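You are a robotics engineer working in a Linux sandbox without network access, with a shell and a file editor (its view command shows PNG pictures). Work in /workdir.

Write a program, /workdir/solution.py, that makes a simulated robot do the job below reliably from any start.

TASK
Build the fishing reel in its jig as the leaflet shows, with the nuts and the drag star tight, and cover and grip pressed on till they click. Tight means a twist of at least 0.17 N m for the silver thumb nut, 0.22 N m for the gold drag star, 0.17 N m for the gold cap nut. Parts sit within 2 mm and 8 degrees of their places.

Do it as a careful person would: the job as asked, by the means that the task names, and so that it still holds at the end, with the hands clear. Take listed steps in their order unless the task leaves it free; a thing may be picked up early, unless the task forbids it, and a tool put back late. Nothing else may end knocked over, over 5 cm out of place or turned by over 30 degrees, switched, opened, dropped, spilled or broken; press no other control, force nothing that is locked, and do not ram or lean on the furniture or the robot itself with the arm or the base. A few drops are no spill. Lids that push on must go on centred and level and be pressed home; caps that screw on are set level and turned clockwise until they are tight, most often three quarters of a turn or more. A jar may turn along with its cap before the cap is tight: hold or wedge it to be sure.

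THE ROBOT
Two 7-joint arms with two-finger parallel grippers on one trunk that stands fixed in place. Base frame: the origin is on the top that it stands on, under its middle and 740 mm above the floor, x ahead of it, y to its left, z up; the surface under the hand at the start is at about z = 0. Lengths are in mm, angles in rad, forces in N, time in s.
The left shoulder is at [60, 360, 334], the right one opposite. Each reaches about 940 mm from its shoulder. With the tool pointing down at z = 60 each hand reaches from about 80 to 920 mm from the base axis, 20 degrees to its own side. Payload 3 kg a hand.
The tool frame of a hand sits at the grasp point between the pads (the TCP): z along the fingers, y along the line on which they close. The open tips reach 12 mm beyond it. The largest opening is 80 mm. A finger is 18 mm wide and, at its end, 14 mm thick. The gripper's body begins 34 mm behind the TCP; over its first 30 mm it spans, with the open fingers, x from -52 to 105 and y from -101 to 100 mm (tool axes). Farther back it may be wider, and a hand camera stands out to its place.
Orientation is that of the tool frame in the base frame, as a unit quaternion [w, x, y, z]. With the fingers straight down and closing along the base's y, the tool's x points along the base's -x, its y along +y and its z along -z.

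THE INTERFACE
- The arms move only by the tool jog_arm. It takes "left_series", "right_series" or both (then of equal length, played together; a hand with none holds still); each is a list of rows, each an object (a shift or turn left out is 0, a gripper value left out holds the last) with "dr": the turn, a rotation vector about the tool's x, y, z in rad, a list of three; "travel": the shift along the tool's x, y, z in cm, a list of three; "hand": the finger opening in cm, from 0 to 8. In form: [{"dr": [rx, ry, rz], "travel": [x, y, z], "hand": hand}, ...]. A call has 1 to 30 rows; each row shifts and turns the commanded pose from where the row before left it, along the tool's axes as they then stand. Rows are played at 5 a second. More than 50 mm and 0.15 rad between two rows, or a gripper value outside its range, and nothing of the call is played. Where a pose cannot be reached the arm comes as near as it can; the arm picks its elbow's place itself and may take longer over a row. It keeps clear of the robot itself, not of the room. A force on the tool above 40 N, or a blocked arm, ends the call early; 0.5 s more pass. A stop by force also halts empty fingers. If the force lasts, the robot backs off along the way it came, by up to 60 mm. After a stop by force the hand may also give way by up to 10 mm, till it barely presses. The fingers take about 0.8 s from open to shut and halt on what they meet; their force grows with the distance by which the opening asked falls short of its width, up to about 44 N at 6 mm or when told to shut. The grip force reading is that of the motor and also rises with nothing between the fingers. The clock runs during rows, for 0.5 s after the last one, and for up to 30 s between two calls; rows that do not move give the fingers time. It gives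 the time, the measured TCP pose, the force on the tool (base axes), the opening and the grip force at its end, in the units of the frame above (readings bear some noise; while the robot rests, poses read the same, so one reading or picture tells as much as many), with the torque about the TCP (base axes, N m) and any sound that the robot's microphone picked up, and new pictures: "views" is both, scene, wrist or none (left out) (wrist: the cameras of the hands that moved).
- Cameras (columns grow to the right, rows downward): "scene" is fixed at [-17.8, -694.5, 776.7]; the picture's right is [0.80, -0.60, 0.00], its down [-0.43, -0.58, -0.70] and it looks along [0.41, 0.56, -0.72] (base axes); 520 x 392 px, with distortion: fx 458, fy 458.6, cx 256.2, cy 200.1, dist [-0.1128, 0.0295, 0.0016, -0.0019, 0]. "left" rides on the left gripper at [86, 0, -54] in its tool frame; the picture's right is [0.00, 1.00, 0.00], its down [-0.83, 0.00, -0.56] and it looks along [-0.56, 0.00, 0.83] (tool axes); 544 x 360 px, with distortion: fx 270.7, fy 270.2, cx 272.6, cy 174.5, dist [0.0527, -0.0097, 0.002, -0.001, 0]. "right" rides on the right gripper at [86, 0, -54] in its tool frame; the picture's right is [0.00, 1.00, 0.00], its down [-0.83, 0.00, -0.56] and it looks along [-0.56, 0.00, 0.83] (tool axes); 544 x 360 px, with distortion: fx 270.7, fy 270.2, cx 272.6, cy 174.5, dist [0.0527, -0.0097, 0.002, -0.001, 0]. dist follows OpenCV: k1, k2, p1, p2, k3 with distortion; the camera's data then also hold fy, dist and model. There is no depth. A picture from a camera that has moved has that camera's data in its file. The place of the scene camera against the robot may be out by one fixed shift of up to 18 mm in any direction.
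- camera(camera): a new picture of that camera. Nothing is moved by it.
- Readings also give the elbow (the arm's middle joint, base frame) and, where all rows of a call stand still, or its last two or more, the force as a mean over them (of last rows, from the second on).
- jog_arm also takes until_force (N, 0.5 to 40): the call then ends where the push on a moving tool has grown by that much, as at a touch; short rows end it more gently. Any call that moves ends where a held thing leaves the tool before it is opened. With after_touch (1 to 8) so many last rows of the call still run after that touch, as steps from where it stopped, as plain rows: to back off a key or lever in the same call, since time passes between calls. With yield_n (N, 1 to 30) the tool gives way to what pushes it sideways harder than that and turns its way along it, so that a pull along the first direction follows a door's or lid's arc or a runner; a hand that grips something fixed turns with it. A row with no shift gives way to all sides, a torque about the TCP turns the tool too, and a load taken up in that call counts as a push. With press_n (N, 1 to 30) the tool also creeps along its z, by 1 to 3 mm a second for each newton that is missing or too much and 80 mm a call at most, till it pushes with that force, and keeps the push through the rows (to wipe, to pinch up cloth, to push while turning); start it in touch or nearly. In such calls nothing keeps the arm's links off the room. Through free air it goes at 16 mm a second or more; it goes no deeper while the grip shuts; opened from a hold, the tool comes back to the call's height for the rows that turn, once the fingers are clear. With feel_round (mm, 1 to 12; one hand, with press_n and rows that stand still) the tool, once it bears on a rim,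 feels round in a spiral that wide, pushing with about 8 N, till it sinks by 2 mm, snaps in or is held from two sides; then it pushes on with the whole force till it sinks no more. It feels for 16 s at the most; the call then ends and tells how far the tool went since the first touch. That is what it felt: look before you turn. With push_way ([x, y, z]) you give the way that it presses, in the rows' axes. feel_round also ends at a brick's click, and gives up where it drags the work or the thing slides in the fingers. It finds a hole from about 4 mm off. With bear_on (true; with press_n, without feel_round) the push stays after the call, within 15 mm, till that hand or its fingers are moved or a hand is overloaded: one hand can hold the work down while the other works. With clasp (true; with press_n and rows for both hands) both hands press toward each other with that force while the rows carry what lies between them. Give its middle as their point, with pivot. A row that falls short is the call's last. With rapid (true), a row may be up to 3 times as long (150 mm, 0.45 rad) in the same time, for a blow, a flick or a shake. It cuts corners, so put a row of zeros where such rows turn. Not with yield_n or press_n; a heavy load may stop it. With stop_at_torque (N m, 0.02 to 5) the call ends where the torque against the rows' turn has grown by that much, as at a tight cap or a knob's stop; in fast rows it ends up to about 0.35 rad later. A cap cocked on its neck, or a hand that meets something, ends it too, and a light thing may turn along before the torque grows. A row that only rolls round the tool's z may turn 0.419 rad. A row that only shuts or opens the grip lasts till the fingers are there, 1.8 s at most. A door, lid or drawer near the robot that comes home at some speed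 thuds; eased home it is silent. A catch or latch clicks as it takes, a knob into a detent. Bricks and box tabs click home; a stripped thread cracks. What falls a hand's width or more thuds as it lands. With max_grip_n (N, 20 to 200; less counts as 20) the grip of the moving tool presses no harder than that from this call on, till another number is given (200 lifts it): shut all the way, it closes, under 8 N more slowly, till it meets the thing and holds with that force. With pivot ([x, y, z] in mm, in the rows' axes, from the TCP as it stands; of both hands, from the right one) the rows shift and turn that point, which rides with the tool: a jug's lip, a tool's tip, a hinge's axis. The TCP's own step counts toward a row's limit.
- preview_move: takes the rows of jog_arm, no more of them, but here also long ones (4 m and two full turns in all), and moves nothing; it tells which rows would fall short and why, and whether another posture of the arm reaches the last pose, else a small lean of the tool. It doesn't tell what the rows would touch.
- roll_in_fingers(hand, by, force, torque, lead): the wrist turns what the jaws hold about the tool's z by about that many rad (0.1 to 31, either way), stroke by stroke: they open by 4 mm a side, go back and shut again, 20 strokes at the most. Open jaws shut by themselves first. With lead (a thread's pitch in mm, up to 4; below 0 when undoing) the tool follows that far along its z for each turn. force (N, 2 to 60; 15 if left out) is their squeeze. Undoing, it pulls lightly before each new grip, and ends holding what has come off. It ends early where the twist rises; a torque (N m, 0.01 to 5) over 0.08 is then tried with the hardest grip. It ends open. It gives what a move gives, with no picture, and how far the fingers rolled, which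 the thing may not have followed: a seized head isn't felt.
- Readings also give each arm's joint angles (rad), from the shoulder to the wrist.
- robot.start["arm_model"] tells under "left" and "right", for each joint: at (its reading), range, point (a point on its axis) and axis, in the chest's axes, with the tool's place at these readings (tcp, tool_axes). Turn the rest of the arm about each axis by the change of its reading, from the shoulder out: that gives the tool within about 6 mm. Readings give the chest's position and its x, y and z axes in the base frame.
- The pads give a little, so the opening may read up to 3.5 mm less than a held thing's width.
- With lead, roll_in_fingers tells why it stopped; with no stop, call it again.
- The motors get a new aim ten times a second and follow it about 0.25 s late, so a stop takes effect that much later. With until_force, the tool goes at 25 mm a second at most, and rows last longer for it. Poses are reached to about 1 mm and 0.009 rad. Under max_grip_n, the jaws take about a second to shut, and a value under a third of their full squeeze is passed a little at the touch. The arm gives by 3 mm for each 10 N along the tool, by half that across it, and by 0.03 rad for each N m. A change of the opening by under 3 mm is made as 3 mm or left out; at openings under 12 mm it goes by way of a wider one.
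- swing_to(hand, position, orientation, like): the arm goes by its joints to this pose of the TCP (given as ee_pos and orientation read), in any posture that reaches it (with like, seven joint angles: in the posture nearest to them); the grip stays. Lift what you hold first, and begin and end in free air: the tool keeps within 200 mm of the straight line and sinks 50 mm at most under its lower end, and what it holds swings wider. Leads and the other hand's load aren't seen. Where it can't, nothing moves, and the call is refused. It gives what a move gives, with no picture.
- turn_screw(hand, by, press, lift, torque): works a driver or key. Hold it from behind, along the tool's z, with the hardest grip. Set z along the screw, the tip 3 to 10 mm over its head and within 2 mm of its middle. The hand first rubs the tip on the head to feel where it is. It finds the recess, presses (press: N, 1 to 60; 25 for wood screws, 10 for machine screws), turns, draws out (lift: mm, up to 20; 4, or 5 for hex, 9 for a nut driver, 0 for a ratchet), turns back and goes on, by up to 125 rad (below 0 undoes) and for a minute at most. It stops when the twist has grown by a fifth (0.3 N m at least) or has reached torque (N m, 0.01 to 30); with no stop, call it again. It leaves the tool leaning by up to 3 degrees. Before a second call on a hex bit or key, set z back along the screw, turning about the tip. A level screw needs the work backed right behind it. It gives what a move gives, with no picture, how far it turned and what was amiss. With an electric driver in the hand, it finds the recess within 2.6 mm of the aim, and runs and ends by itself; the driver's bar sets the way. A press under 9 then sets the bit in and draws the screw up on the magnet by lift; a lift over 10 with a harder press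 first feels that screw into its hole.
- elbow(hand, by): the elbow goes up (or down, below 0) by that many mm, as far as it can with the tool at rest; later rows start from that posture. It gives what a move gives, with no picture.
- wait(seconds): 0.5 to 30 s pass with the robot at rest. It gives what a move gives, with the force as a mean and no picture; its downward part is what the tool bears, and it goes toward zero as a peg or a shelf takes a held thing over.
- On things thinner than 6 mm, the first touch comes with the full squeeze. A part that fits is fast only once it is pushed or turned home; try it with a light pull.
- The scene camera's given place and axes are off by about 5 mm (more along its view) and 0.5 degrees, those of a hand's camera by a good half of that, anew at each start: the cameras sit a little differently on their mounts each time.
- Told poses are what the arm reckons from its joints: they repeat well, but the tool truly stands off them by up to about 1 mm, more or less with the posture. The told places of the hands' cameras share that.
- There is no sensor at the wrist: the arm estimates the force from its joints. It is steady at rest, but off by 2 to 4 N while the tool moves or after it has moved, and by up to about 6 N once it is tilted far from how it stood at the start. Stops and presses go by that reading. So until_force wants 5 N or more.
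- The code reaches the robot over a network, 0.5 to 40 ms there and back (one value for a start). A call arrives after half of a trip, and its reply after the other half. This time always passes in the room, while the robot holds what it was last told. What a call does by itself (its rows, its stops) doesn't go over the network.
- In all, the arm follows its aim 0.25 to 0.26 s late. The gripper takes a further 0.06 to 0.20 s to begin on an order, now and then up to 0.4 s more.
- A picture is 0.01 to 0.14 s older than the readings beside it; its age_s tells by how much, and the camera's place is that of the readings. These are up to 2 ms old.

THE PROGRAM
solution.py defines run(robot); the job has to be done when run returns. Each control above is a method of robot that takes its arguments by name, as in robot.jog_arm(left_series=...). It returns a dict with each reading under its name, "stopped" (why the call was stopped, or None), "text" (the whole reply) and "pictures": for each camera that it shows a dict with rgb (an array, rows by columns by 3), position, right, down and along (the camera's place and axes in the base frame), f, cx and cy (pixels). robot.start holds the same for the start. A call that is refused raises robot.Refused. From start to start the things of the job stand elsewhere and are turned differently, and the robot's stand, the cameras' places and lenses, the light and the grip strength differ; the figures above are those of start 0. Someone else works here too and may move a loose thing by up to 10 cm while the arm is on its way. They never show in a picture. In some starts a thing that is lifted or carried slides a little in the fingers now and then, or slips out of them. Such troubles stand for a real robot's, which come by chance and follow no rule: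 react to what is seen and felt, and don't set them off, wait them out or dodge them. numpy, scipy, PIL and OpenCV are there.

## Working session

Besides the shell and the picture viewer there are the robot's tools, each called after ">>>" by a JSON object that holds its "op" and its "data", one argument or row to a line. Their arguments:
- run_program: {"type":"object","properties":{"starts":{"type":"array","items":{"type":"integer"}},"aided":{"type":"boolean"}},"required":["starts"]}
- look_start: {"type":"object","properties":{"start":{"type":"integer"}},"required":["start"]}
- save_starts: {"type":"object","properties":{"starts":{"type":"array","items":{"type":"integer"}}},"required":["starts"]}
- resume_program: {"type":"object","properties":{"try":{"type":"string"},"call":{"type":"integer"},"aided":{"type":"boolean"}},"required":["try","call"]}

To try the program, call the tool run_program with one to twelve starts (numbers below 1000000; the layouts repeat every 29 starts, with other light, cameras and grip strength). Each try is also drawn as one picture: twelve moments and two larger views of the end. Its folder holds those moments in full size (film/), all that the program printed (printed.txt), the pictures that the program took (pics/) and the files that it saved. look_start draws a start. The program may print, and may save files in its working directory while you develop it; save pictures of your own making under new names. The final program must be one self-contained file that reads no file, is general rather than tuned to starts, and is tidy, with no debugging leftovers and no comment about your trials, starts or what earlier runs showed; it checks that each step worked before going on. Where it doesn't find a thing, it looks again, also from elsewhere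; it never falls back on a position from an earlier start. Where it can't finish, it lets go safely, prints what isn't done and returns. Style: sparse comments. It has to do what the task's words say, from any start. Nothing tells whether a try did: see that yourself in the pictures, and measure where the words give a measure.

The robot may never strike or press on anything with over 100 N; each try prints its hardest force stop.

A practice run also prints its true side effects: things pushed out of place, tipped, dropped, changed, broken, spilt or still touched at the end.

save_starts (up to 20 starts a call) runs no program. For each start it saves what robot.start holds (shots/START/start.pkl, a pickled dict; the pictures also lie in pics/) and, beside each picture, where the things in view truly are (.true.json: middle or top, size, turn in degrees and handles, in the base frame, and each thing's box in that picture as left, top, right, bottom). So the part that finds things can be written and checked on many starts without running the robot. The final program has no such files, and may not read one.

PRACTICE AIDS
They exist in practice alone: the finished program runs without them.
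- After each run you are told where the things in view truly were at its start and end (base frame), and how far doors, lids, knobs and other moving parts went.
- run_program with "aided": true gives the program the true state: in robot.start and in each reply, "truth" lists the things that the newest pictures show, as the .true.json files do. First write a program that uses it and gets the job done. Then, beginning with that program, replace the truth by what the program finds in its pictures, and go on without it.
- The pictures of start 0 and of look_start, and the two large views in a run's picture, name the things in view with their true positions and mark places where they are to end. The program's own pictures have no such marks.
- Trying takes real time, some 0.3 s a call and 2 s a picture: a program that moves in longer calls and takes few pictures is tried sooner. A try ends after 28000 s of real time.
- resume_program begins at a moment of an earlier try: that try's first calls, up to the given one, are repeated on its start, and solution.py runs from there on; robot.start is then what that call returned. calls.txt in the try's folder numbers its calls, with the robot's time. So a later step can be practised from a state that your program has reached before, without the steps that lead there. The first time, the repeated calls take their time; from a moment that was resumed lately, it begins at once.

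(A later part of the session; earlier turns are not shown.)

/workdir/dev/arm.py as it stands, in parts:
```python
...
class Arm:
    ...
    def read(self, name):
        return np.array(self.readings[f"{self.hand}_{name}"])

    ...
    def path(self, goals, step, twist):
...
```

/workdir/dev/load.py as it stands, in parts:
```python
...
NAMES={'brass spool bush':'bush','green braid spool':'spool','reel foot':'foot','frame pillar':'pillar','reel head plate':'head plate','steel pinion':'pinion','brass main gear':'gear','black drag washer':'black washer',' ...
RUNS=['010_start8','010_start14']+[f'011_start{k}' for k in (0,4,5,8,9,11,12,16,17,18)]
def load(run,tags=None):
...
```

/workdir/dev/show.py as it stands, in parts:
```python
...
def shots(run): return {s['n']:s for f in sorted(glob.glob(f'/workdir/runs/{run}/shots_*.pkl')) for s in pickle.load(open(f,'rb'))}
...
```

View /tmp/m.png

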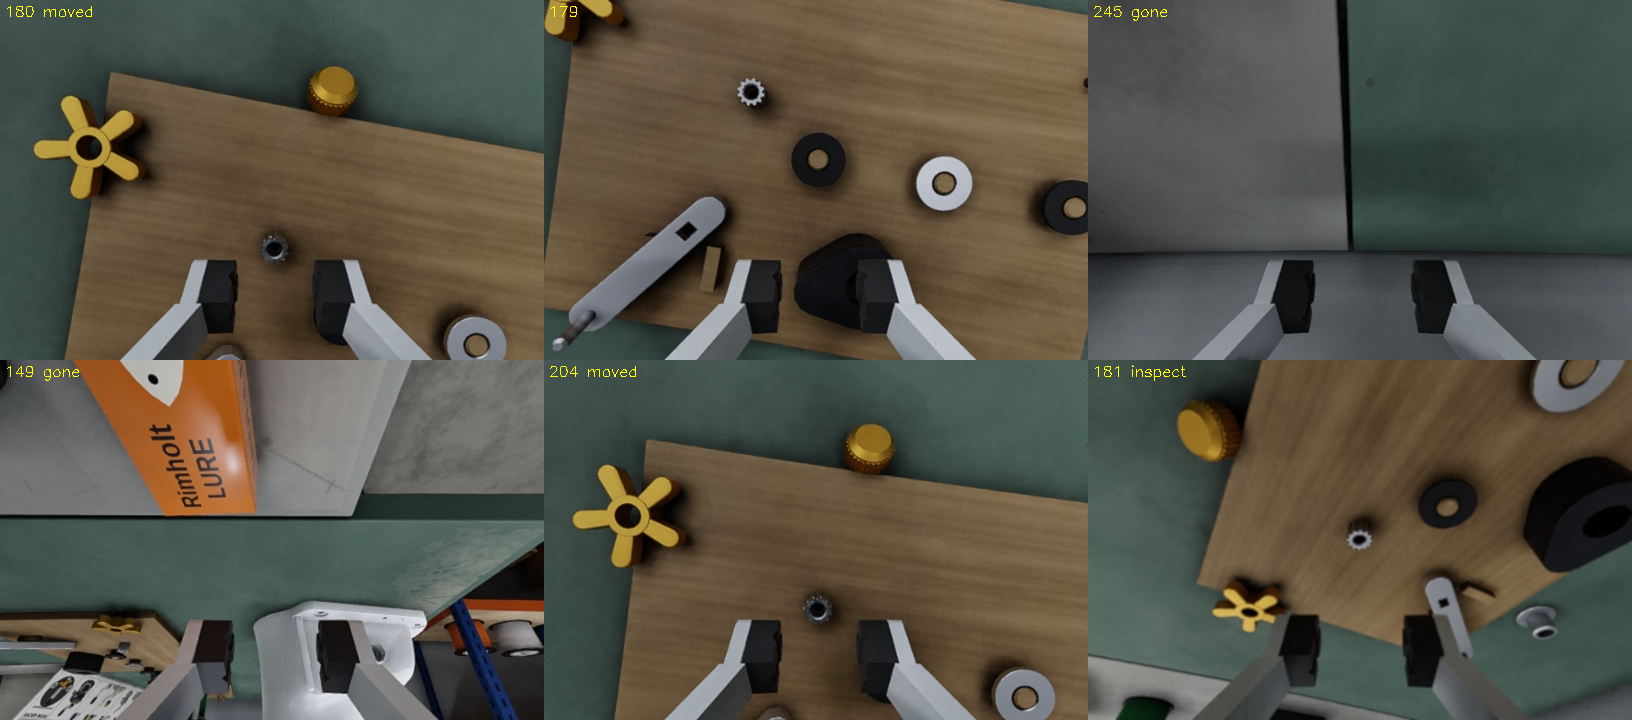

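```bash
cd /workdir/runs; for k in 5 11; do echo "=== $k"; grep -v "held\|lower\|stroke" 027_start$k/log.txt | cut -c1-220 | sed -n '21,200p' | grep -v "host\|gap \|pick shift" | head -48; done
```

```text
=== 5
[91] mat ((0.00 -599.91) (695.71 597.09)) jig (284.71 0.09) missing () /workdir/runs/027_start5
[92] == STEP 0 bush t 171.00 real 305.66 cpu 62.44 MB 442
[101] plan bush (194.38 231.18 8.04) 0.00 <0.6 -0.2 -0.0 y30.0 t0> True 4.06 right drop 0.00 hold (-3.00 0.00 20.70) lean -8.00 cpu 6.51
[126]   inserted (0.64 0.31 3.09) drop 0.00 inside 5.00
[134]   check (0.25 4.11 5.92 7.59) (0.80 0.49 0.42 0.33) 0 (0.25 0.12 0.25) true <-0.3 0.0 -0.2 y68.0 t0>
[135] == STEP 1 spool t 237.80 real 389.59 cpu 72.36 MB 442
[141] plan spool (505.14 364.07 45.83) 0.00 <0.9 -0.1 0.2 y97.0 t0> True 0.17 left drop 0.00 hold (0.00 0.00 87.50) lean 15.00 cpu 0.35
[163]   inserted (-0.29 0.18 3.20) drop 0.00 inside 11.20
[170]   check (0.42 4.24 5.92 7.91) (0.63 0.40 0.34 0.30) 0 (-0.39 -0.08 0.42) true <-0.1 -0.8 -0.5 y2.0 t0>
[171] == STEP 2 foot t 290.10 real 454.55 cpu 76.60 MB 442
[184] plan foot (133.02 474.07 12.91) 90.00 <-0.0 -0.1 0.1 y117.0 t90> False 12.40 left drop 0.00 hold (-8.46 -25.08 52.00) lean -45.00 cpu 23.55
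[197] TROUBLE the left arm has no free way
[210]   set down (118.00 -120.09 19.45) 0.39
[222] plan foot (150.28 -120.35 12.95) 90.00 <-0.3 0.3 0.0 y90.0 t90> True 2.17 left drop 34.00 hold (-3.00 0.00 58.50) lean 60.00 cpu 1.09
[244]   inserted (0.39 -0.34 34.47) drop 34.00 inside 68.40
[253]   check (0.04 4.12 5.83 6.97) (0.60 0.34 0.35 0.34) 0 (-0.43 -0.69 0.04) true <-0.2 0.3 0.4 y90.0 t180>
[254] == STEP 3 pillar t 440.90 real 660.14 cpu 109.63 MB 442
[261] plan pillar (282.35 205.20 41.99) 0.00 <0.7 -0.2 0.0 y-90.0 t0> True 0.99 right drop 0.00 hold (6.00 0.00 52.50) lean 15.00 cpu 1.34
[271] TROUBLE the pillar slipped out
[281]   found pillar (282.23 205.63 41.99) 0.00 1139.53 <0.8 -0.6 0.0 y-84.0 t0>
[285] plan pillar (282.20 260.05 42.03) 0.00 <0.8 -0.0 -0.0 y-90.0 t0> True 1.23 right drop 0.00 hold (6.00 0.00 52.50) lean 15.00 cpu 1.33
[309]    felt (-1.38 0.82) (-0.50 -1.80 -0.80)
[312]   inserted (-1.68 0.92 3.77) drop 0.00 inside 81.90
[319]   check (0.28 4.47 5.90 9.14) (0.62 0.48 0.42 0.39) 0 (-1.01 0.68 0.28) true <-0.2 -0.6 0.1 y10.0 t0>
[320] == STEP 4 pillar t 536.40 real 811.87 cpu 119.33 MB 442
[324] plan pillar (282.40 205.53 42.03) 0.00 <0.6 -0.5 -0.0 y-84.0 t0> True 1.26 right drop 10.00 hold (-3.00 0.00 58.50) lean 15.00 cpu 1.47
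[344]   inserted (0.36 -0.29 10.70) drop 10.00 inside 81.90
[351]   check (-0.39 9.00 7.50 6.01) (0.32 0.25 0.25 0.25) 0 (0.25 0.16 -0.39) true <2.7 -1.5 0.8 y-10.0 t0>
[360]   found pillar (20.12 -225.03 32.00) 0.00 65.50 <249.9 184.0 28.0 y-10.0 t0>
[385]   found pillar (302.31 -584.23 17.15) 80.16 243.26 <-32.3 543.2 42.9 y-10.0 t0>
[385] TROUBLE the pillar was not where it had been seen
[387]   survey for pillar (pillar)
[387]   survey for pillar (pillar)
[387]   survey for pillar (pillar)
[387] TROUBLE the pillar was not where it had been seen
[389]   survey for pillar (pillar)
[389]   survey for pillar (pillar)
[389]   survey for pillar (pillar)
[389]   survey for pillar (pillar)
[389]   survey for pillar (pillar)
[389]   survey for pillar (pillar)
[400]   survey for pillar (pillar)
[450]   found pillar (319.17 589.31 36.43) 33.00 71.87 <-48.2 -547.3 23.6 y10.0 t0>
[452] Traceback (most recent call last):
  File "solution.py", line 2148, in run
    checkpoint(bench); Fitting(STEPS[DEV['step']],bench).complete(); flush(); DEV['step']+=1
                       ~~~~~~~~~~~~~~~~~~~~~~~~~~~~~~~~~~~~~~~~~~^^
  File "solution.py", line 1848, in complete
=== 11
[100] mat ((0.00 -499.87) (695.72 697.13)) jig (284.72 100.13) missing () /workdir/runs/027_start11
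[101] == STEP 0 bush t 181.80 real 294.52 cpu 61.28 MB 457
[108] plan bush (216.68 12.00 8.01) 0.00 <0.3 -0.0 -0.0 y140.0 t0> True 3.64 right drop 0.00 hold (-3.00 0.00 20.70) lean -8.00 cpu 5.89
[133]   inserted (-0.18 0.04 2.84) drop 0.00 inside 5.00
[141]   check (0.30 4.00 5.97 7.50) (0.69 0.51 0.42 0.34) 0 (0.27 0.09 0.30) true <-0.1 -0.5 -0.3 y61.0 t0>
[142] == STEP 1 spool t 247.80 real 379.41 cpu 70.60 MB 457
[154]   review black washer (350.06 -39.80 19.22) -0.10 1.00 (678.44 689.39 17.06)
[154] TROUBLE the black washer was moved
[162] plan spool (377.81 522.04 56.65) 0.00 <0.2 -0.0 -0.6 y87.0 t0> True 0.17 left drop 0.00 hold (0.00 0.00 87.50) lean 15.00 cpu 0.27
[181]   inserted (-0.76 0.41 2.84) drop 0.00 inside 11.20
[187]   check (0.27 4.49 5.97 7.65) (0.67 0.32 0.28 0.25) 0 (-0.13 -0.76 0.27) true <-0.2 0.3 -0.3 y129.0 t0>
[188] == STEP 2 foot t 324.80 real 475.29 cpu 78.05 MB 457
[197] plan foot (52.44 119.20 13.02) 90.00 <0.6 -0.2 -0.0 y146.0 t90> True 7.42 right drop 34.00 hold (-8.46 -25.08 61.00) lean 60.00 cpu 4.67
[224]   inserted (0.28 0.05 34.49) drop 34.00 inside 68.40
[233]   check (-0.08 4.04 5.71 17.83) (0.52 0.34 0.31 0.24) 0 (-0.27 0.97 -0.08) true <0.1 0.2 0.5 y90.0 t180>
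[234] == STEP 3 pillar t 395.00 real 576.07 cpu 87.36 MB 457
[239] plan pillar (283.30 360.30 42.07) 0.00 <-0.3 -0.3 -0.1 y-90.0 t0> True 1.47 right drop 0.00 hold (6.00 0.00 52.50) lean 15.00 cpu 2.04
[258]   inserted (0.01 -0.03 3.13) drop 0.00 inside 81.90
[266]   check (0.29 4.11 5.92 7.31) (0.64 0.42 0.45 0.45) 0 (0.42 0.12 0.29) true <-0.2 0.3 0.1 y23.0 t0>
[267] == STEP 4 pillar t 452.60 real 651.00 cpu 92.52 MB 457
[272] plan pillar (282.66 304.85 42.04) 0.00 <0.3 0.2 -0.0 y-90.0 t0> True 1.48 right drop 6.00 hold (-3.00 0.00 57.00) lean 15.00 cpu 1.72
[297]   inserted (0.02 -0.45 6.85) drop 6.00 inside 81.90
[305]   check (-0.21 3.05 4.56 5.95 12.01) (0.29 0.21 0.18 0.16 0.13) 0 (-0.74 0.16 -0.21) true <-2.0 1.4 0.6 y-21.0 t0>
[311]   found pillar (22.42 -148.58 32.00) 0.00 41.76 <247.6 207.6 28.0 y-21.0 t0>
[345]   found pillar (131.55 -476.64 23.61) 69.69 261.37 <138.5 535.6 36.4 y-21.0 t0>
[345] TROUBLE the pillar was not where it had been seen
[369]   found pillar (677.07 -249.39 28.18) 79.47 109.74 <-407.1 308.4 31.8 y-21.0 t0>
[369] TROUBLE the pillar was not where it had been seen
[389]   found pillar (550.05 -489.63 17.96) 85.23 374.71 <-280.1 548.6 42.0 y-21.0 t0>
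[389] TROUBLE the pillar was not where it had been seen
[405]   found pillar (666.53 -216.44 41.23) 55.13 100.11 <-396.5 275.4 18.8 y-21.0 t0>
[405] TROUBLE the pillar was not where it had been seen
[417] TROUBLE the pillar cannot be taken hold of
[427] TROUBLE the pillar cannot be taken hold of
[438] TROUBLE the pillar cannot be taken hold of
[448] TROUBLE the pillar cannot be taken hold of
[458] TROUBLE the pillar cannot be taken hold of
[472]   found pillar (506.79 -489.80 17.53) 85.51 379.43 <-236.8 548.8 42.5 y-21.0 t0>
[472] TROUBLE the pillar was not where it had been seen
[487]   found pillar (688.96 -415.65 32.00) 0.00 48.29 <-419.0 474.6 28.0 y-21.0 t0>
[487] TROUBLE the pillar was not where it had been seen
[494] plan pillar (684.72 -471.77 34.09) 148.49 <-414.7 530.8 25.9 y-21.0 t0> True 8.34 right drop 0.00 hold (-9.00 0.00 64.50) lean -30.00 cpu 21.96
[522] plan pillar (683.39 -475.61 38.45) 145.97 <-413.4 534.6 21.5 y-21.0 t0> True 7.71 right drop 6.00 hold (-6.00 0.00 67.50) lean -30.00 cpu 22.35
[550] TROUBLE the pillar cannot be taken hold of
[557] TROUBLE the pillar cannot be taken hold of
[565] plan pillar (681.99 -475.87 41.61) 147.28 <-412.0 534.9 18.4 y-21.0 t0> True 7.18 right drop 14.00 hold (9.00 0.00 61.50) lean 45.00 cpu 20.15
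[587] Traceback (most recent call last):
  File "solution.py", line 2148, in run
```

```bash
cd /workdir; python3 dev/show.py 027_start5 | grep "check\|host" | tail -6;  python3 dev/show.py 027_start11 | grep "check\|host" | tail -6; sed -n '/STEP 4/,/\[351\]/p' runs/027_start5/log.txt | cut -c1-200; sed -n '/STEP 4/,/\[305\]   check/p' runs/027_start11/log.txt | cut -c1-200
```

```text
90 right [250.9  28.7 133.6] [('host', ['tail plate']), ('check', ['pillar'])]
91 right [267.8  43.8 137.5] [('host', ['tail plate']), ('check', ['pillar'])]
97 right [318.7  31.1 204.4] [('host', ['tail plate'])]
98 right [268.1 -43.8 194. ] [('held', ['pillar']), ('host', ['tail plate'])]
100 right [291.1 -52.6 133.5] [('host', ['tail plate']), ('check', ['pillar'])]
101 right [266.6 -45.3 137.4] [('host', ['tail plate']), ('check', ['pillar'])]
81 right [248.7 128.9 134. ] [('host', ['tail plate']), ('check', ['pillar'])]
82 right [276.8 129.1 137.1] [('host', ['tail plate']), ('check', ['pillar'])]
88 right [319.  130.7 203.6] [('host', ['tail plate'])]
89 right [268.9  55.2 193.6] [('held', ['pillar']), ('host', ['tail plate'])]
91 right [257.5  37.  134.4] [('host', ['tail plate']), ('check', ['pillar'])]
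92 right [265.6  61.3 137.7] [('host', ['tail plate']), ('check', ['pillar'])]
[320] == STEP 4 pillar t 536.40 real 811.87 cpu 119.33 MB 442
[324] plan pillar (282.40 205.53 42.03) 0.00 <0.6 -0.5 -0.0 y-84.0 t0> True 1.26 right drop 10.00 hold (-3.00 0.00 58.50) lean 15.00 cpu 1.47
[330]   pick shift (0.14 0.24 0.07) tilt 0.00 <0.5 -0.8 -0.1 y-84.0 t0> q (0.50 2.00) (0.38 0.27 0.37 0.36)
[333]   gap 12.90 13 16.20 (-0.36 0.25 0.01) (0.90 -1.40 0.80)
[334]    held (0.03 0.20 -0.33) px 0.88 (0.55 0.46 0.26 0.27) true <-0.5 0.0 -0.0 y-83.0 t0>
[340]    held (-0.33 -0.01 -0.21) px 0.79 (0.69 0.40 0.40 0.30) true <0.4 -0.1 0.7 y-11.0 t0>
[340]   host tail plate (-1.00 0.76 -0.26) (-0.01 -0.00 1.16) (0.40 0.32 0.36 0.32 0.31) yaw -0.67 -
[342]    held (-0.03 0.25 -0.13) px 0.86 (0.65 0.39 0.41 0.36) true <0.6 -0.1 0.2 y-10.0 t0>
[344]    lower 0.70 (0.70 0.00 0.80) False 
[344]   inserted (0.36 -0.29 10.70) drop 10.00 inside 81.90
[351]   host tail plate (-0.06 -0.42 -0.03) (0.03 -0.01 -3.34) (0.40 0.40 0.38 0.37 0.34) yaw -4.01 -
[267] == STEP 4 pillar t 452.60 real 651.00 cpu 92.52 MB 457
[272] plan pillar (282.66 304.85 42.04) 0.00 <0.3 0.2 -0.0 y-90.0 t0> True 1.48 right drop 6.00 hold (-3.00 0.00 57.00) lean 15.00 cpu 1.72
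[277]   pick shift (-0.05 -0.32 0.11) tilt 0.00 <0.4 0.5 -0.1 y-90.0 t0> q (0.46 2.00) (0.33 0.36 0.40 0.33)
[280]   gap 13.00 13 20.70 (-0.29 0.12 -0.44) (1.00 3.40 2.70)
[281]    held (-1.59 -0.26 -0.01) px 3.07 (0.38 0.41 0.41 0.27) true <-0.4 -0.7 0.0 y-90.0 t0>
[287]    held (-0.25 0.03 -0.17) px 0.74 (0.57 0.32 0.33 0.32) true <-0.4 -0.2 0.2 y-21.0 t0>
[287]   host tail plate (-0.29 0.53 0.24) (-0.01 0.00 0.20) (0.41 0.35 0.37 0.33 0.32) yaw 0.29 -
[289]    held (-0.05 0.05 -0.04) px 0.42 (0.43 0.23 0.22 0.22) true <-0.7 0.3 -0.1 y-21.0 t0>
[291]    lower 1.45 (1.20 3.00 3.40) False 
[293]    lower 1.05 (0.40 3.30 2.00) False 
[295]    lower 1.05 (-2.10 3.00 0.20) False 
[297]    lower 0.85 (-1.70 3.60 2.20) False 
[297]   inserted (0.02 -0.45 6.85) drop 6.00 inside 81.90
[305]   host tail plate (0.21 0.00 -0.36) (0.03 -0.01 3.20) (0.31 0.31 0.31 0.29 0.29) yaw 3.49 -
[305]   check (-0.21 3.05 4.56 5.95 12.01) (0.29 0.21 0.18 0.16 0.13) 0 (-0.74 0.16 -0.21) true <-2.0 1.4 0.6 y-21.0 t0>
```

```bash
cd /workdir/runs; grep -v "lower\|stroke" 027_start8/log.txt | cut -c1-210 | sed -n '21,62p'
```

```text
[90] mat ((0.00 -550.09) (696.16 646.91)) jig (285.16 49.91) missing () /workdir/runs/027_start8
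[91] == STEP 0 bush t 166.60 real 304.37 cpu 64.75 MB 443
[104] plan bush (230.37 252.68 10.06) 91.16 <-0.4 -0.7 0.9 y-87.0 t90> False 5.51 right drop 0.00 hold (-9.00 0.00 11.70) lean -90.00 cpu 10.44
[112]   review pillar (283.12 309.92 42.02) -0.03 0.96 None
[112]   pick shift (-0.08 -0.18 0.38) tilt 90.69 <-0.3 -0.5 0.6 y-87.0 t90> q (0.69 1.52) (0.40 0.31 0.38 0.27 0.39)
[115]   gap 20.80 22 17.80 (0.04 0.26 -0.06) (0.70 1.00 1.10)
[116]    held (0.01 0.04 0.14) px 0.33 (-0.24 -0.34 -0.34 -0.35) true <-0.3 -0.8 -0.5 y-87.0 t90>
[121]    held (-0.30 0.01 -0.19) px 0.93 (0.42 0.18 0.18 0.20) true <0.0 -0.3 -0.3 y-116.0 t89>
[123]   set down (427.19 -13.59 10.97) -0.31
[133] plan bush (419.58 -11.29 10.94) 91.67 <-0.6 0.3 0.1 y-116.0 t90> False 4.09 right drop 0.00 hold (-9.00 0.00 13.20) lean -75.00 cpu 11.29
[140]   pick shift (-0.17 0.13 0.19) tilt 89.86 <-0.4 0.2 -0.1 y-116.0 t90> q (0.60 2.00) (0.30 0.31 0.46 0.34 0.31)
[143]   gap 21.10 22 18.00 (-0.25 0.75 0.53) (1.50 -0.10 -0.20)
[144]    held (-1.85 -0.17 -0.06) px 3.31 (0.56 0.61 0.37 0.58) true <-0.5 -0.7 0.0 y-116.0 t90>
[147]    held (-0.20 -0.06 0.02) px 0.36 (0.56 0.27 0.27 0.20) true <0.0 0.0 0.2 y-116.0 t90>
[149]   set down (427.19 -13.59 10.97) 0.13
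[161] plan bush (421.37 -7.03 10.83) 88.61 <-0.4 0.0 0.2 y-116.0 t90> False 4.09 right drop 0.00 hold (-9.00 0.00 13.20) lean -75.00 cpu 10.56
[168]   pick shift (0.13 0.09 0.15) tilt 90.02 <-0.5 -0.1 0.0 y-116.0 t90> q (0.61 2.00) (0.34 0.36 0.36 0.46 0.31)
[171]   gap 21.10 22 17.40 (-0.46 0.44 -0.14) (2.00 1.10 1.60)
[172]    held (-1.89 0.11 -0.11) px 3.46 (0.50 0.57 0.54 0.30) true <-0.4 -0.2 -0.1 y-116.0 t90>
[175]    held (-0.28 0.14 -0.10) px 0.79 (0.56 0.29 0.30 0.22) true <-0.3 0.9 -0.0 y-117.0 t90>
[177]   set down (427.19 -13.59 10.97) -0.17
[189] plan bush (417.97 -12.99 10.70) 89.17 <0.0 -0.0 0.3 y-117.0 t90> False 4.15 right drop 3.00 hold (-6.00 0.00 13.20) lean -75.00 cpu 10.91
[196]   pick shift (-0.05 -0.14 0.16) tilt 88.50 <0.1 0.1 0.1 y-117.0 t90> q (0.61 2.00) (0.35 0.37 0.33 0.44 0.29)
[199]   gap 21.30 22 17.90 (0.04 0.49 -0.37) (1.10 0.30 0.60)
[200]    held (-0.55 -0.07 -0.23) px 1.49 (0.62 0.57 0.61 0.40) true <0.0 -0.7 -0.1 y-117.0 t90>
[203]    held (-0.27 -0.02 -0.07) px 0.63 (0.60 0.20 0.21 0.18) true <-0.4 -0.0 0.3 y-116.0 t92>
[205]   set down (427.19 -13.59 10.97) 0.18
[217] plan bush (420.74 -9.15 10.71) 88.24 <0.3 0.2 0.3 y-116.0 t90> False 4.11 right drop 3.00 hold (-6.00 0.00 13.20) lean -75.00 cpu 10.72
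[224]   pick shift (-0.34 -0.03 0.01) tilt 87.82 <0.6 0.2 0.3 y-116.0 t90> q (0.65 2.00) (0.33 0.37 0.32 0.40 0.32)
[227]   gap 21.10 22 18.10 (-0.24 0.65 0.05) (0.90 0.70 0.30)
[228]    held (-1.74 -0.13 0.14) px 2.73 (0.61 0.63 0.45 0.33) true <0.1 0.3 -0.3 y-116.0 t90>
[231]    held (-0.13 -0.03 0.03) px 0.29 (0.62 0.24 0.23 0.24) true <0.6 -0.0 -0.0 y-116.0 t92>
[233]   set down (427.19 -13.59 10.97) -0.04
[245] plan bush (419.83 -11.34 10.80) 88.70 <0.2 0.3 0.2 y-116.0 t90> False 4.11 right drop 3.00 hold (-6.00 0.00 13.20) lean -75.00 cpu 10.97
[252]   pick shift (-0.29 0.29 -0.05) tilt 88.02 <0.5 0.1 0.3 y-116.0 t90> q (0.62 2.00) (0.33 0.34 0.33 0.41 0.35)
[255]   gap 21.10 22 18.00 (0.06 0.69 0.29) (1.60 -0.20 1.80)
[256]    held (-1.71 -0.07 0.24) px 2.44 (0.58 0.64 0.48 0.32) true <0.9 -0.1 -0.1 y-116.0 t90>
[259]    held (-0.04 -0.00 -0.23) px 0.59 (0.59 0.24 0.24 0.20) true <0.5 -0.2 -0.2 y-115.0 t92>
[261]   set down (427.19 -13.59 10.97) -0.19
[273] plan bush (421.11 -9.70 10.47) 88.11 <-0.1 -0.3 0.5 y-116.0 t90> False 4.02 right drop 0.00 hold (-9.00 0.00 11.70) lean -60.00 cpu 10.56
[281]   pick shift (-0.28 0.19 0.22) tilt 86.59 <0.2 -0.5 0.3 y-116.0 t90> q (0.68 2.00) (0.36 0.34 0.34 0.34 0.29)
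[284]   gap 21.10 22 17.80 (0.55 -0.35 -0.40) (1.10 0.60 1.20)
```

```bash
cd /workdir/runs; grep -v "lower\|stroke\|held\|host\|gap \|check\|pick shift" 027_start9/log.txt | cut -c1-180 | sed -n '1,200p' | grep -v "found.*0.00 \|inserted" | awk '{print}' | sed -n '1,75p'
```

```text
[39]   survey for None (spool head plate foot crank cover star bush gear cap pillar pillar nut nut pinion steel washer sleeve black washer black washer grip)
[87]   found crank (321.46 641.85 17.49) 172.03 283.95 <121.5 -1036.8 -8.5 y134.0 t90>
[87] mat ((0.00 -549.97) (696.03 650.03)) jig (285.03 50.03) missing () /workdir/runs/027_start9
[88] == STEP 0 bush t 155.80 real 228.78 cpu 58.46 MB 444
[93] plan bush (339.73 384.90 18.09) 0.00 <0.3 0.1 -0.1 y-21.0 t0> True 4.90 right drop 0.00 hold (-3.00 0.00 20.70) lean -8.00 cpu 7.74
[132] == STEP 1 spool t 225.70 real 341.61 cpu 69.85 MB 444
[141] plan spool (207.68 366.11 46.16) 0.00 <-0.7 -0.1 -0.2 y134.0 t0> True 2.82 right drop 0.00 hold (3.00 0.00 89.00) lean 45.00 cpu 2.75
[170] == STEP 2 foot t 287.30 real 415.47 cpu 77.41 MB 444
[180] plan foot (191.74 565.83 12.99) 90.00 <-0.7 0.2 0.0 y15.0 t90> False 6.18 left drop 0.00 hold (0.00 0.00 51.00) lean -45.00 cpu 7.31
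[181] TROUBLE the left arm has no free way
[193] plan foot (191.73 565.42 13.01) 90.00 <-0.7 0.6 -0.0 y15.0 t90> False 8.16 left drop 0.00 hold (0.00 0.00 51.00) lean 45.00 cpu 17.43
[211] TROUBLE the left arm did not get through: out of reach
[219]   set down (376.00 392.59 29.45) 0.28
[232] plan foot (359.80 364.40 23.04) 90.00 <0.2 0.6 -0.0 y150.0 t90> True 2.18 left drop 34.00 hold (-3.00 0.00 58.50) lean 60.00 cpu 1.03
[268] == STEP 3 pillar t 465.10 real 650.18 cpu 113.72 MB 444
[275] plan pillar (282.93 309.63 42.02) 0.00 <0.1 0.4 -0.0 y-90.0 t0> True 1.24 right drop 0.00 hold (6.00 0.00 52.50) lean 15.00 cpu 1.46
[303] == STEP 4 pillar t 524.60 real 726.06 cpu 119.25 MB 444
[307] plan pillar (283.21 254.81 42.00) 0.00 <-0.2 0.2 -0.0 y-90.0 t0> True 1.42 right drop 10.00 hold (-3.00 0.00 57.00) lean 15.00 cpu 1.75
[333] == STEP 5 head plate t 573.20 real 790.78 cpu 124.35 MB 444
[339] plan head plate (392.93 177.04 45.94) 0.00 <0.1 -0.0 2.1 y104.0 t0> True 0.04 left drop 0.00 hold (-25.00 0.00 46.50) lean 15.00 cpu 0.44
[354]   holes 1.00
[370] == STEP 6 nut t 629.10 real 867.44 cpu 130.05 MB 444
[375] plan nut (395.62 283.99 17.05) 0.00 <0.4 0.0 -0.0 y-157.0 t0> True 1.45 right drop 0.00 hold (0.00 0.00 16.50) lean 0.00 cpu 0.39
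[401]   screw (0.00 88.00) 6.10 (1.15 0.22 -0.02 2.41 0.01 0.52 -0.98)
[529]    last 23.90 0.27 (((272.00 93.00 109.00) 121.00 0))
[538] == STEP 7 nut t 834.10 real 1421.64 cpu 134.37 MB 444
[544] plan nut (411.35 76.03 7.03) 0.00 <-0.3 -0.0 -0.0 y148.0 t0> True 0.53 left drop 0.00 hold (0.00 0.00 15.00) lean 0.00 cpu 0.35
[568]   screw (0.00 72.00) 6.20 (0.98 0.02 0.06 2.71 -0.01 0.41 0.47)
[734]    last 23.90 0.16 (((268.00 11.00 109.00) -69.00 0))
[743] == STEP 8 pinion t 1073.30 real 2032.89 cpu 138.72 MB 444
[757] TROUBLE the pinion was not where it had been seen
[766] plan pinion (158.31 -27.54 6.08) 0.00 <-0.3 -0.5 -0.1 y-97.0 t0> True 1.93 left drop 3.00 hold (0.00 0.00 17.00) lean 30.00 cpu 2.76
[796] == STEP 9 gear t 1148.10 real 2109.61 cpu 147.08 MB 444
[805] plan gear (145.10 78.01 5.14) 0.00 <-0.1 -0.0 -0.1 y13.0 t0> True 2.86 right drop 18.00 hold (0.00 0.00 17.00) lean 30.00 cpu 5.81
[811] TROUBLE the right arm has no free way
[820] plan gear (145.33 77.85 5.13) 0.00 <-0.3 0.1 -0.1 y13.0 t0> True 3.91 right drop 18.00 hold (0.00 0.00 17.00) lean 15.00 cpu 9.40
[847] == STEP 10 black washer t 1229.80 real 2217.36 cpu 167.85 MB 444
[853] plan black washer (345.37 -81.41 19.18) 0.00 <-0.4 -0.6 -0.2 y-88.0 t0> True 1.01 right drop 10.00 hold (6.00 0.00 9.50) lean 30.00 cpu 1.93
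[882] == STEP 11 steel washer t 1274.50 real 2280.31 cpu 172.94 MB 444
[889] plan steel washer (346.81 -151.65 19.60) 0.00 <0.2 -0.4 0.4 y-88.0 t0> True 0.78 right drop 6.00 hold (6.00 0.00 9.50) lean 30.00 cpu 1.21
[918] == STEP 12 black washer t 1320.90 real 2355.74 cpu 176.99 MB 444
[926] plan black washer (349.25 -221.39 19.29) 0.00 <-0.2 -0.6 -0.3 y-88.0 t0> True 0.77 right drop 6.00 hold (6.00 0.00 9.50) lean 30.00 cpu 1.43
[959] == STEP 13 sleeve t 1376.40 real 2427.36 cpu 181.27 MB 444
[969] plan sleeve (201.61 -70.67 8.57) 0.00 <0.4 -0.3 0.4 y-109.0 t0> True 1.69 left drop 0.00 hold (0.00 0.00 20.50) lean 30.00 cpu 2.10
[998] == STEP 14 cover t 1429.30 real 2492.78 cpu 186.44 MB 444
[1003] plan cover (277.57 -192.76 22.59) 0.00 <0.4 -0.2 0.4 y96.0 t0> True 4.78 right drop 0.00 hold (-6.00 0.00 28.00) lean 30.00 cpu 5.74
[1038]    press (0.05 0.45 1.70) (-0.30 2.70 2.10)  None
[1039]    press (0.05 0.55 1.70) (-0.80 1.50 4.60)  None
[1040]    press (0.15 0.65 1.60) (-1.20 0.70 7.30)  None
[1041]    press (0.25 0.65 1.60) (-1.60 -0.20 9.80)  None
[1042]    press (0.35 0.75 1.50) (-2.20 -1.10 12.30)  None
[1043]    press (0.35 0.75 1.40) (-2.60 -2.10 14.90)  None
[1044]    press (0.45 0.85 1.40) (-3.00 -3.00 17.40)  None
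[1045]    press (0.45 0.75 1.30) (-3.40 -1.60 19.20)  None
[1046]    press (0.35 0.15 0.20) (-4.90 -5.50 19.30) {'heard': 'snap'} None
[1047]    press (0.25 0.15 0.20) (-5.00 -6.00 22.90)  None
[1048]    press (0.25 0.35 0.20) (-4.90 -6.60 25.80)  None
[1056] == STEP 15 star t 1504.40 real 2687.22 cpu 195.85 MB 444
[1061] plan star (427.85 -231.82 15.95) 0.00 <0.2 -0.2 0.0 y-41.0 t0> True 0.64 right drop 0.00 hold (7.00 0.00 14.50) lean 0.00 cpu 0.61
[1083]   screw (-72.00 144.00) 7.50 (1.12 0.05 0.01 2.52 -0.00 0.58 -0.74)
[1174]   screw (-96.00 120.00) 0.60 (0.96 0.07 0.15 2.52 -0.03 0.55 -0.35)
[1198]   screw (-96.00 120.00) 0.20 (0.96 0.07 0.16 2.52 -0.03 0.55 -0.35)
[1232]   screw (-104.00 112.00) 0.00 (0.96 0.07 0.16 2.52 -0.02 0.55 -0.30)
[1256]   screw (-104.00 112.00) 0.20 (0.96 0.07 0.16 2.52 -0.03 0.55 -0.25)
[1285]   screw (-144.00 72.00) 0.40 (0.90 0.07 0.21 2.53 -0.03 0.55 0.89)
[1302]    last 47.60 -0.15 ()
[1309] == STEP 16 crank t 1840.00 real 3980.12 cpu 205.80 MB 444
[1322] TROUBLE the crank cannot be taken hold of
[1344]   found crank (682.78 589.78 21.60) 167.18 175.33 <-239.8 -984.8 -12.6 y134.0 t90>
[1344] TROUBLE the crank was not where it had been seen
[1357]   found crank (454.12 636.24 41.07) 166.51 387.36 <-11.1 -1031.2 -32.1 y134.0 t90>
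[1357] TROUBLE the crank was not where it had been seen
[1374]   found crank (218.51 639.65 17.77) 177.02 389.07 <224.5 -1034.6 -8.8 y134.0 t90>
[1374] TROUBLE the crank was not where it had been seen
[1396]   found crank (66.97 635.76 25.00) 169.46 537.32 <376.0 -1030.8 -16.0 y134.0 t90>
```

```bash
cd /workdir; python3 - <<'E'
import json,glob,pickle,collections,numpy as np
exec(open('/workdir/dev/load.py').read())
L=collections.defaultdict(dict)
for f in glob.glob('shots/*/pics/*.true.json'):
    k=int(f.split('/')[1]); 
    if k%29>18: continue
    d=json.load(open(f)); d=d if isinstance(d,list) else d.get('things',d)
    for t in d:
        if t['name'] in NAMES and 'centre' in t: L[k%29][(NAMES[t['name']],tuple(np.round(np.array(t['centre'])/20)))]=t
for run in RUNS:
    k=int(run.split('start')[1])
    for s in pickle.load(open(f'runs/{run}/shots.pkl','rb')):
        if s['tag'] in('high','survey'):
            for t in s['truth'] or []:
                if t['name'] in NAMES: L[k][(NAMES[t['name']],tuple(np.round(np.array(t['centre'])/20)))]=t
for k in sorted(L):
    P=np.array([t['centre'] for t in L[k].values()])
    print(k,len(L[k]),P.min(0)[:2],P.max(0)[:2],[(n,t['tilt'],tuple(int(x) for x in t['centre'])) for (n,_),t in L[k].items() if t.get('tilt',0)>3 and not(n=='foot' and t['tilt']==90)])
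E
```

```text
Traceback (most recent call last):
  File "<stdin>", line 12, in <module>
FileNotFoundError: [Errno 2] No such file or directory: 'runs/010_start14/shots.pkl'
```

```bash
cd /workdir; ls runs/010_start14 runs/011_start9 | head -20; python3 - <<'E'
import json,glob,pickle,collections,numpy as np
exec(open('/workdir/dev/load.py').read())
L=collections.defaultdict(dict)
for f in glob.glob('shots/*/pics/*.true.json'):
    k=int(f.split('/')[1]); 
    if k%29>18: continue
    d=json.load(open(f)); d=d if isinstance(d,list) else d.get('things',d)
    for t in d:
        if t['name'] in NAMES and 'centre' in t: L[k%29][(NAMES[t['name']],tuple(np.round(np.array(t['centre'])/20)))]=t
for run in RUNS:
    k=int(run.split('start')[1])
    if not os.path.exists(f'runs/{run}/shots.pkl'): print('no',run); continue
    for s in pickle.load(open(f'runs/{run}/shots.pkl','rb')):
        if s['tag'] in('high','survey'):
            for t in s['truth'] or []:
                if t['name'] in NAMES: L[k][(NAMES[t['name']],tuple(np.round(np.array(t['centre'])/20)))]=t
for k in sorted(L):
    P=np.array([t['centre'] for t in L[k].values()])
    print(k,len(L[k]),P.min(0)[:2],P.max(0)[:2],[(n,t['tilt'],tuple(int(x) for x in t['centre'])) for (n,_),t in L[k].items() if t.get('tilt',0)>3 and not(n=='foot' and t['tilt']==90)])
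E
```

```text
runs/010_start14:
cal.pkl
calls.txt
film.png
printed.txt
solution.py

runs/011_start9:
cal.pkl
calls.txt
film.png
printed.txt
shots.pkl
solution.py
no 010_start14
no 011_start0
no 011_start8
no 011_start18
0 16 [ 221. -422.] [502. 447.] [('crank', 12, (421, -356, 31)), ('nut', 22, (221, 289, 9)), ('cap', 26, (233, -307, 12))]
1 8 [ 249. -451.] [544. 472.] [('crank', 28, (416, -345, 27))]
2 16 [ 146. -441.] [510. 407.] [('spool', 9, (503, 306, 46))]
3 16 [ 275. -403.] [486. 479.] [('spool', 10, (453, 479, 47))]
4 17 [ 111. -349.] [435. 508.] [('bush', 12, (274, 95, 9)), ('spool', 10, (244, 456, 47))]
5 17 [ 133. -433.] [506. 474.] [('sleeve', 32, (402, -433, 15)), ('nut', 55, (237, 153, 11))]
6 16 [ 190. -335.] [516. 541.] [('crank', 11, (351, -335, 23)), ('cover', 15, (479, -255, 19))]
7 16 [ 166. -382.] [542. 513.] [('crank', 14, (460, -345, 27))]
8 16 [  75. -389.] [586. 500.] [('bush', 90, (230, 252, 11)), ('spool', 11, (362, 500, 47))]
9 17 [ 145. -395.] [443. 566.] [('crank', 90, (443, -395, 9))]
10 16 [ 150. -180.] [415. 567.] [('cover', 17, (244, 0, 18))]
11 17 [  53. -277.] [509. 522.] [('head plate', 7, (500, 493, 43))]
12 16 [ 142. -254.] [552. 555.] [('spool', 10, (292, 555, 47))]
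13 16 [ 117. -390.] [504. 466.] []
14 16 [  54. -362.] [450. 504.] [('nut', 22, (294, 190, 9))]
15 16 [ 150. -476.] [503. 458.] [('spool', 10, (369, 457, 47)), ('sleeve', 34, (237, -357, 15))]
16 17 [ 110. -332.] [456. 559.] [('spool', 18, (248, 227, 54)), ('cover', 21, (337, -332, 21))]
17 16 [ 145. -402.] [485. 338.] [('spool', 10, (485, 303, 47))]
18 16 [ 144. -386.] [486. 437.] [('head plate', 9, (418, 136, 45)), ('crank', 14, (285, -386, 23)), ('star', 13, (486, -368, 9))]
```

```bash
cd /workdir/runs; sed -n '/STEP 9/,$p' 027_start14/log.txt | cut -c1-200 | head -16; grep -n "found\|survey" 027_start14/log.txt | head -24 | cut -c1-140; grep -n refused 027_start*/trace.txt | cut -c1-230 | awk -F: '{c[$1]++; if (c[$1]<4) print}'; grep -c refused 027_start*/trace.txt
```

```text
[1338] == STEP 9 gear t 1821.80 real 4403.39 cpu 166.53 MB 493
[1345] plan gear (54.72 -233.12 5.08) 0.00 <-0.7 -0.9 -0.1 y129.0 t0> True 8.34 right drop 6.00 hold (3.00 0.00 17.00) lean 45.00 cpu 7.81
[1356]   pick shift (-0.44 -0.26 0.10) tilt 0.00 <-0.3 -0.6 -0.2 y129.0 t0> q (0.54 2.00) (0.26 0.21 0.28 0.18)
[1357] TROUBLE the right arm did not get through: out of reach
[1370] plan gear (54.55 -233.48 5.09) 0.00 <-0.6 -0.5 -0.1 y129.0 t0> True 8.44 right drop 6.00 hold (3.00 0.00 17.00) lean 45.00 cpu 7.25
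[1381]   pick shift (-0.61 0.07 0.11) tilt 0.00 <0.1 -0.6 -0.2 y129.0 t0> q (0.59 2.00) (0.24 0.22 0.26 0.23)
[1382] TROUBLE the right arm did not get through: out of reach
[1395] plan gear (54.14 -232.88 5.04) 180.00 <-0.1 -1.1 -0.0 y129.0 t0> True 8.42 right drop 6.00 hold (3.00 0.00 17.00) lean 45.00 cpu 8.32
[1406]   pick shift (-0.47 -0.01 0.13) tilt 0.00 <0.3 -1.1 -0.2 y129.0 t0> q (0.59 2.00) (0.18 0.26 0.25 0.25)
[1407] TROUBLE the right arm did not get through: out of reach
[1420] plan gear (52.35 -234.71 5.04) 0.00 <1.7 0.7 -0.0 y129.0 t0> True 8.63 right drop 6.00 hold (3.00 0.00 17.00) lean 45.00 cpu 8.03
[1431]   pick shift (0.54 0.77 0.06) tilt 0.00 <1.1 -0.1 -0.1 y129.0 t0> q (0.56 2.00) (0.21 0.19 0.27 0.22)
[1432] TROUBLE the right arm did not get through: out of reach
[1445] plan gear (53.57 -233.50 5.09) 0.00 <0.4 -0.5 -0.1 y129.0 t0> True 8.32 right drop 6.00 hold (3.00 0.00 17.00) lean 45.00 cpu 7.07
[1457]   pick shift (-0.12 0.42 0.12) tilt 0.00 <0.6 -0.9 -0.2 y129.0 t0> q (0.65 2.00) (0.18 0.26 0.29 0.25)
[1458] TROUBLE the right arm did not get through: out of reach
1:[41]   survey for None (spool head plate foot crank cover star bush gear cap pillar pillar nut nut pinion steel washer sleeve black washer
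2:[89]   found spool (183.47 504.06 46.20) 0.00 2751.96 <0.5 -0.1 -0.2 y139.0 t0>
3:[89]   found head plate (380.74 258.90 47.25) 0.00 3425.13 <0.3 0.1 0.8 y-92.0 t0>
4:[89]   found foot (116.10 180.98 13.09) 90.00 1509.32 <0.9 0.0 -0.1 y95.0 t90>
5:[89]   found crank (357.97 -361.78 14.96) 0.00 1050.92 <0.0 -0.2 0.0 y-101.0 t0>
6:[89]   found cover (427.81 135.65 12.37) 0.00 1009.44 <-0.8 -0.7 0.6 y8.0 t0>
7:[89]   found star (176.51 -99.45 6.01) 0.00 770.94 -
8:[89]   found bush (450.08 37.99 8.02) 0.00 320.40 <-0.1 -1.0 -0.0 y26.0 t0>
9:[89]   found cap (477.11 -313.89 12.96) 41.80 337.52 -
10:[89]   found pillar (267.58 356.48 41.99) 0.00 1125.56 <0.4 0.5 0.0 y-92.0 t0>
11:[89]   found pillar (265.50 302.00 41.96) 0.00 1075.71 <-0.5 0.0 0.0 y-92.0 t0>
12:[89]   found nut (293.66 189.79 8.81) 17.40 323.70 <0.3 0.2 0.2 y-39.0 t22>
13:[89]   found nut (325.65 541.55 7.04) 0.00 385.82 <0.3 -0.6 -0.0 y91.0 t0>
14:[89]   found pinion (409.82 51.62 6.03) 0.00 116.18 <0.2 -0.6 -0.0 y-148.0 t0>
15:[89]   found steel washer (354.63 -126.21 19.62) 0.00 1524.92 <0.4 0.2 0.4 y-90.0 t0>
16:[89]   found sleeve (413.45 -181.28 18.68) 0.00 465.70 <0.6 0.3 0.3 y85.0 t0>
17:[89]   found black washer (354.62 -196.08 19.20) 0.00 1262.23 <0.4 0.1 -0.2 y-90.0 t0>
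18:[89]   found black washer (354.87 -56.15 19.29) 0.00 1226.78 <0.1 0.2 -0.3 y-90.0 t0>
19:[89]   found grip (281.83 -367.34 16.42) 131.48 239.12 -
20:[89]   survey for None (gear)
21:[144]   survey for None (gear)
22:[199]   found gear (53.71 -234.53 5.13) 0.00 302.03 <0.3 0.5 -0.1 y129.0 t0>
43:[269]   found spool (190.74 510.04 46.74) 7.51 2667.42 <0.3 -0.0 -0.7 y133.0 t8>
188:[821]   found nut (324.74 596.12 7.04) 0.00 388.45 <0.3 -0.1 -0.0 y92.0 t0>
027_start11/trace.txt:224:  refused left swing_to (22.42 -102.31 255.95) like (1.64 -0.02 0.00 2.26 0.02 1.15 0.06) from (0.87 -0.43 0.00 2.39 0.00 1.18 0.87) swing_to was refused: it found no way there; nothing moved
027_start11/trace.txt:226:  refused left swing_to (22.42 -115.99 218.37) like (1.64 0.08 0.00 2.25 0.02 1.07 0.06) from (1.26 -0.05 0.34 2.27 0.03 1.15 0.09) swing_to was refused: it found no way there; nothing moved
027_start11/trace.txt:231:  refused left swing_to (-32.46 -116.89 302.94) like (0.97 -0.13 0.70 2.24 0.34 1.13 0.97) from (0.95 -0.17 0.62 1.96 0.31 1.46 0.98) swing_to was refused: it found no way there; nothing moved
027_start14/trace.txt:1053:  refused right swing_to (54.83 -230.12 62.08) like (-0.27 1.11 1.26 2.90 -1.08 1.51 0.87) from (-0.26 0.82 1.31 2.76 -0.91 1.42 0.55) swing_to was refused: it found no way there; nothing moved
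027_start14/trace.txt:1075:  refused right swing_to (54.84 -230.49 62.09) like (-0.31 1.12 1.26 2.90 -1.08 1.51 0.89) from (-0.28 0.83 1.31 2.76 -0.89 1.41 0.58) swing_to was refused: it found no way there; nothing moved
027_start14/trace.txt:1097:  refused right swing_to (54.39 -229.89 62.04) like (-0.30 1.11 1.26 2.90 -1.08 1.50 0.89) from (-0.29 0.88 1.31 2.75 -0.92 1.45 0.60) swing_to was refused: it found no way there; nothing moved
027_start5/trace.txt:266:  refused left swing_to (-50.91 -184.02 204.29) like (2.34 0.23 -0.58 2.18 0.18 0.78 1.12) from (1.52 -0.16 0.00 2.40 -0.01 0.91 -0.57) swing_to was refused: it found no way there; nothing moved
027_start5/trace.txt:269:  refused left swing_to (-94.50 -158.86 278.91) like (1.85 0.04 0.01 2.16 0.01 0.94 1.33) from (1.49 -0.18 0.09 2.13 0.07 1.21 -0.07) swing_to was refused: it found no way there; nothing moved
027_start5/trace.txt:271:  refused left swing_to (-38.22 -167.01 323.12) like (2.31 -0.05 -0.54 2.16 -0.09 0.99 0.94) from (2.82 -0.23 -1.08 2.14 -0.19 1.13 0.60) swing_to was refused: it found no way there; nothing moved
027_start9/trace.txt:135:  refused left swing_to (451.49 405.54 700.66) like (-0.59 -0.81 0.57 2.15 -0.85 1.19 0.40) from (-0.00 -0.70 0.00 1.83 0.00 2.01 -0.00) swing_to was refused: it found no way there; nothing moved
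027_start9/trace.txt:145:  refused left swing_to (362.72 573.56 142.60) like (-1.77 -0.53 1.38 2.85 -1.46 0.26 0.59) from (-2.29 -0.78 1.86 2.88 -2.33 0.07 0.72) swing_to was refused: it found no way there; nothing moved
027_start9/trace.txt:147:  refused left swing_to (398.28 535.96 164.68) like (-1.25 -0.29 0.91 2.82 -0.58 0.45 0.46) from (-1.94 -1.21 1.55 2.68 -1.85 -0.41 1.26) swing_to was refused: it found no way there; nothing moved
027_start0/trace.txt:0
027_start11/trace.txt:6
027_start14/trace.txt:18
027_start5/trace.txt:7
027_start8/trace.txt:0
027_start9/trace.txt:7
```

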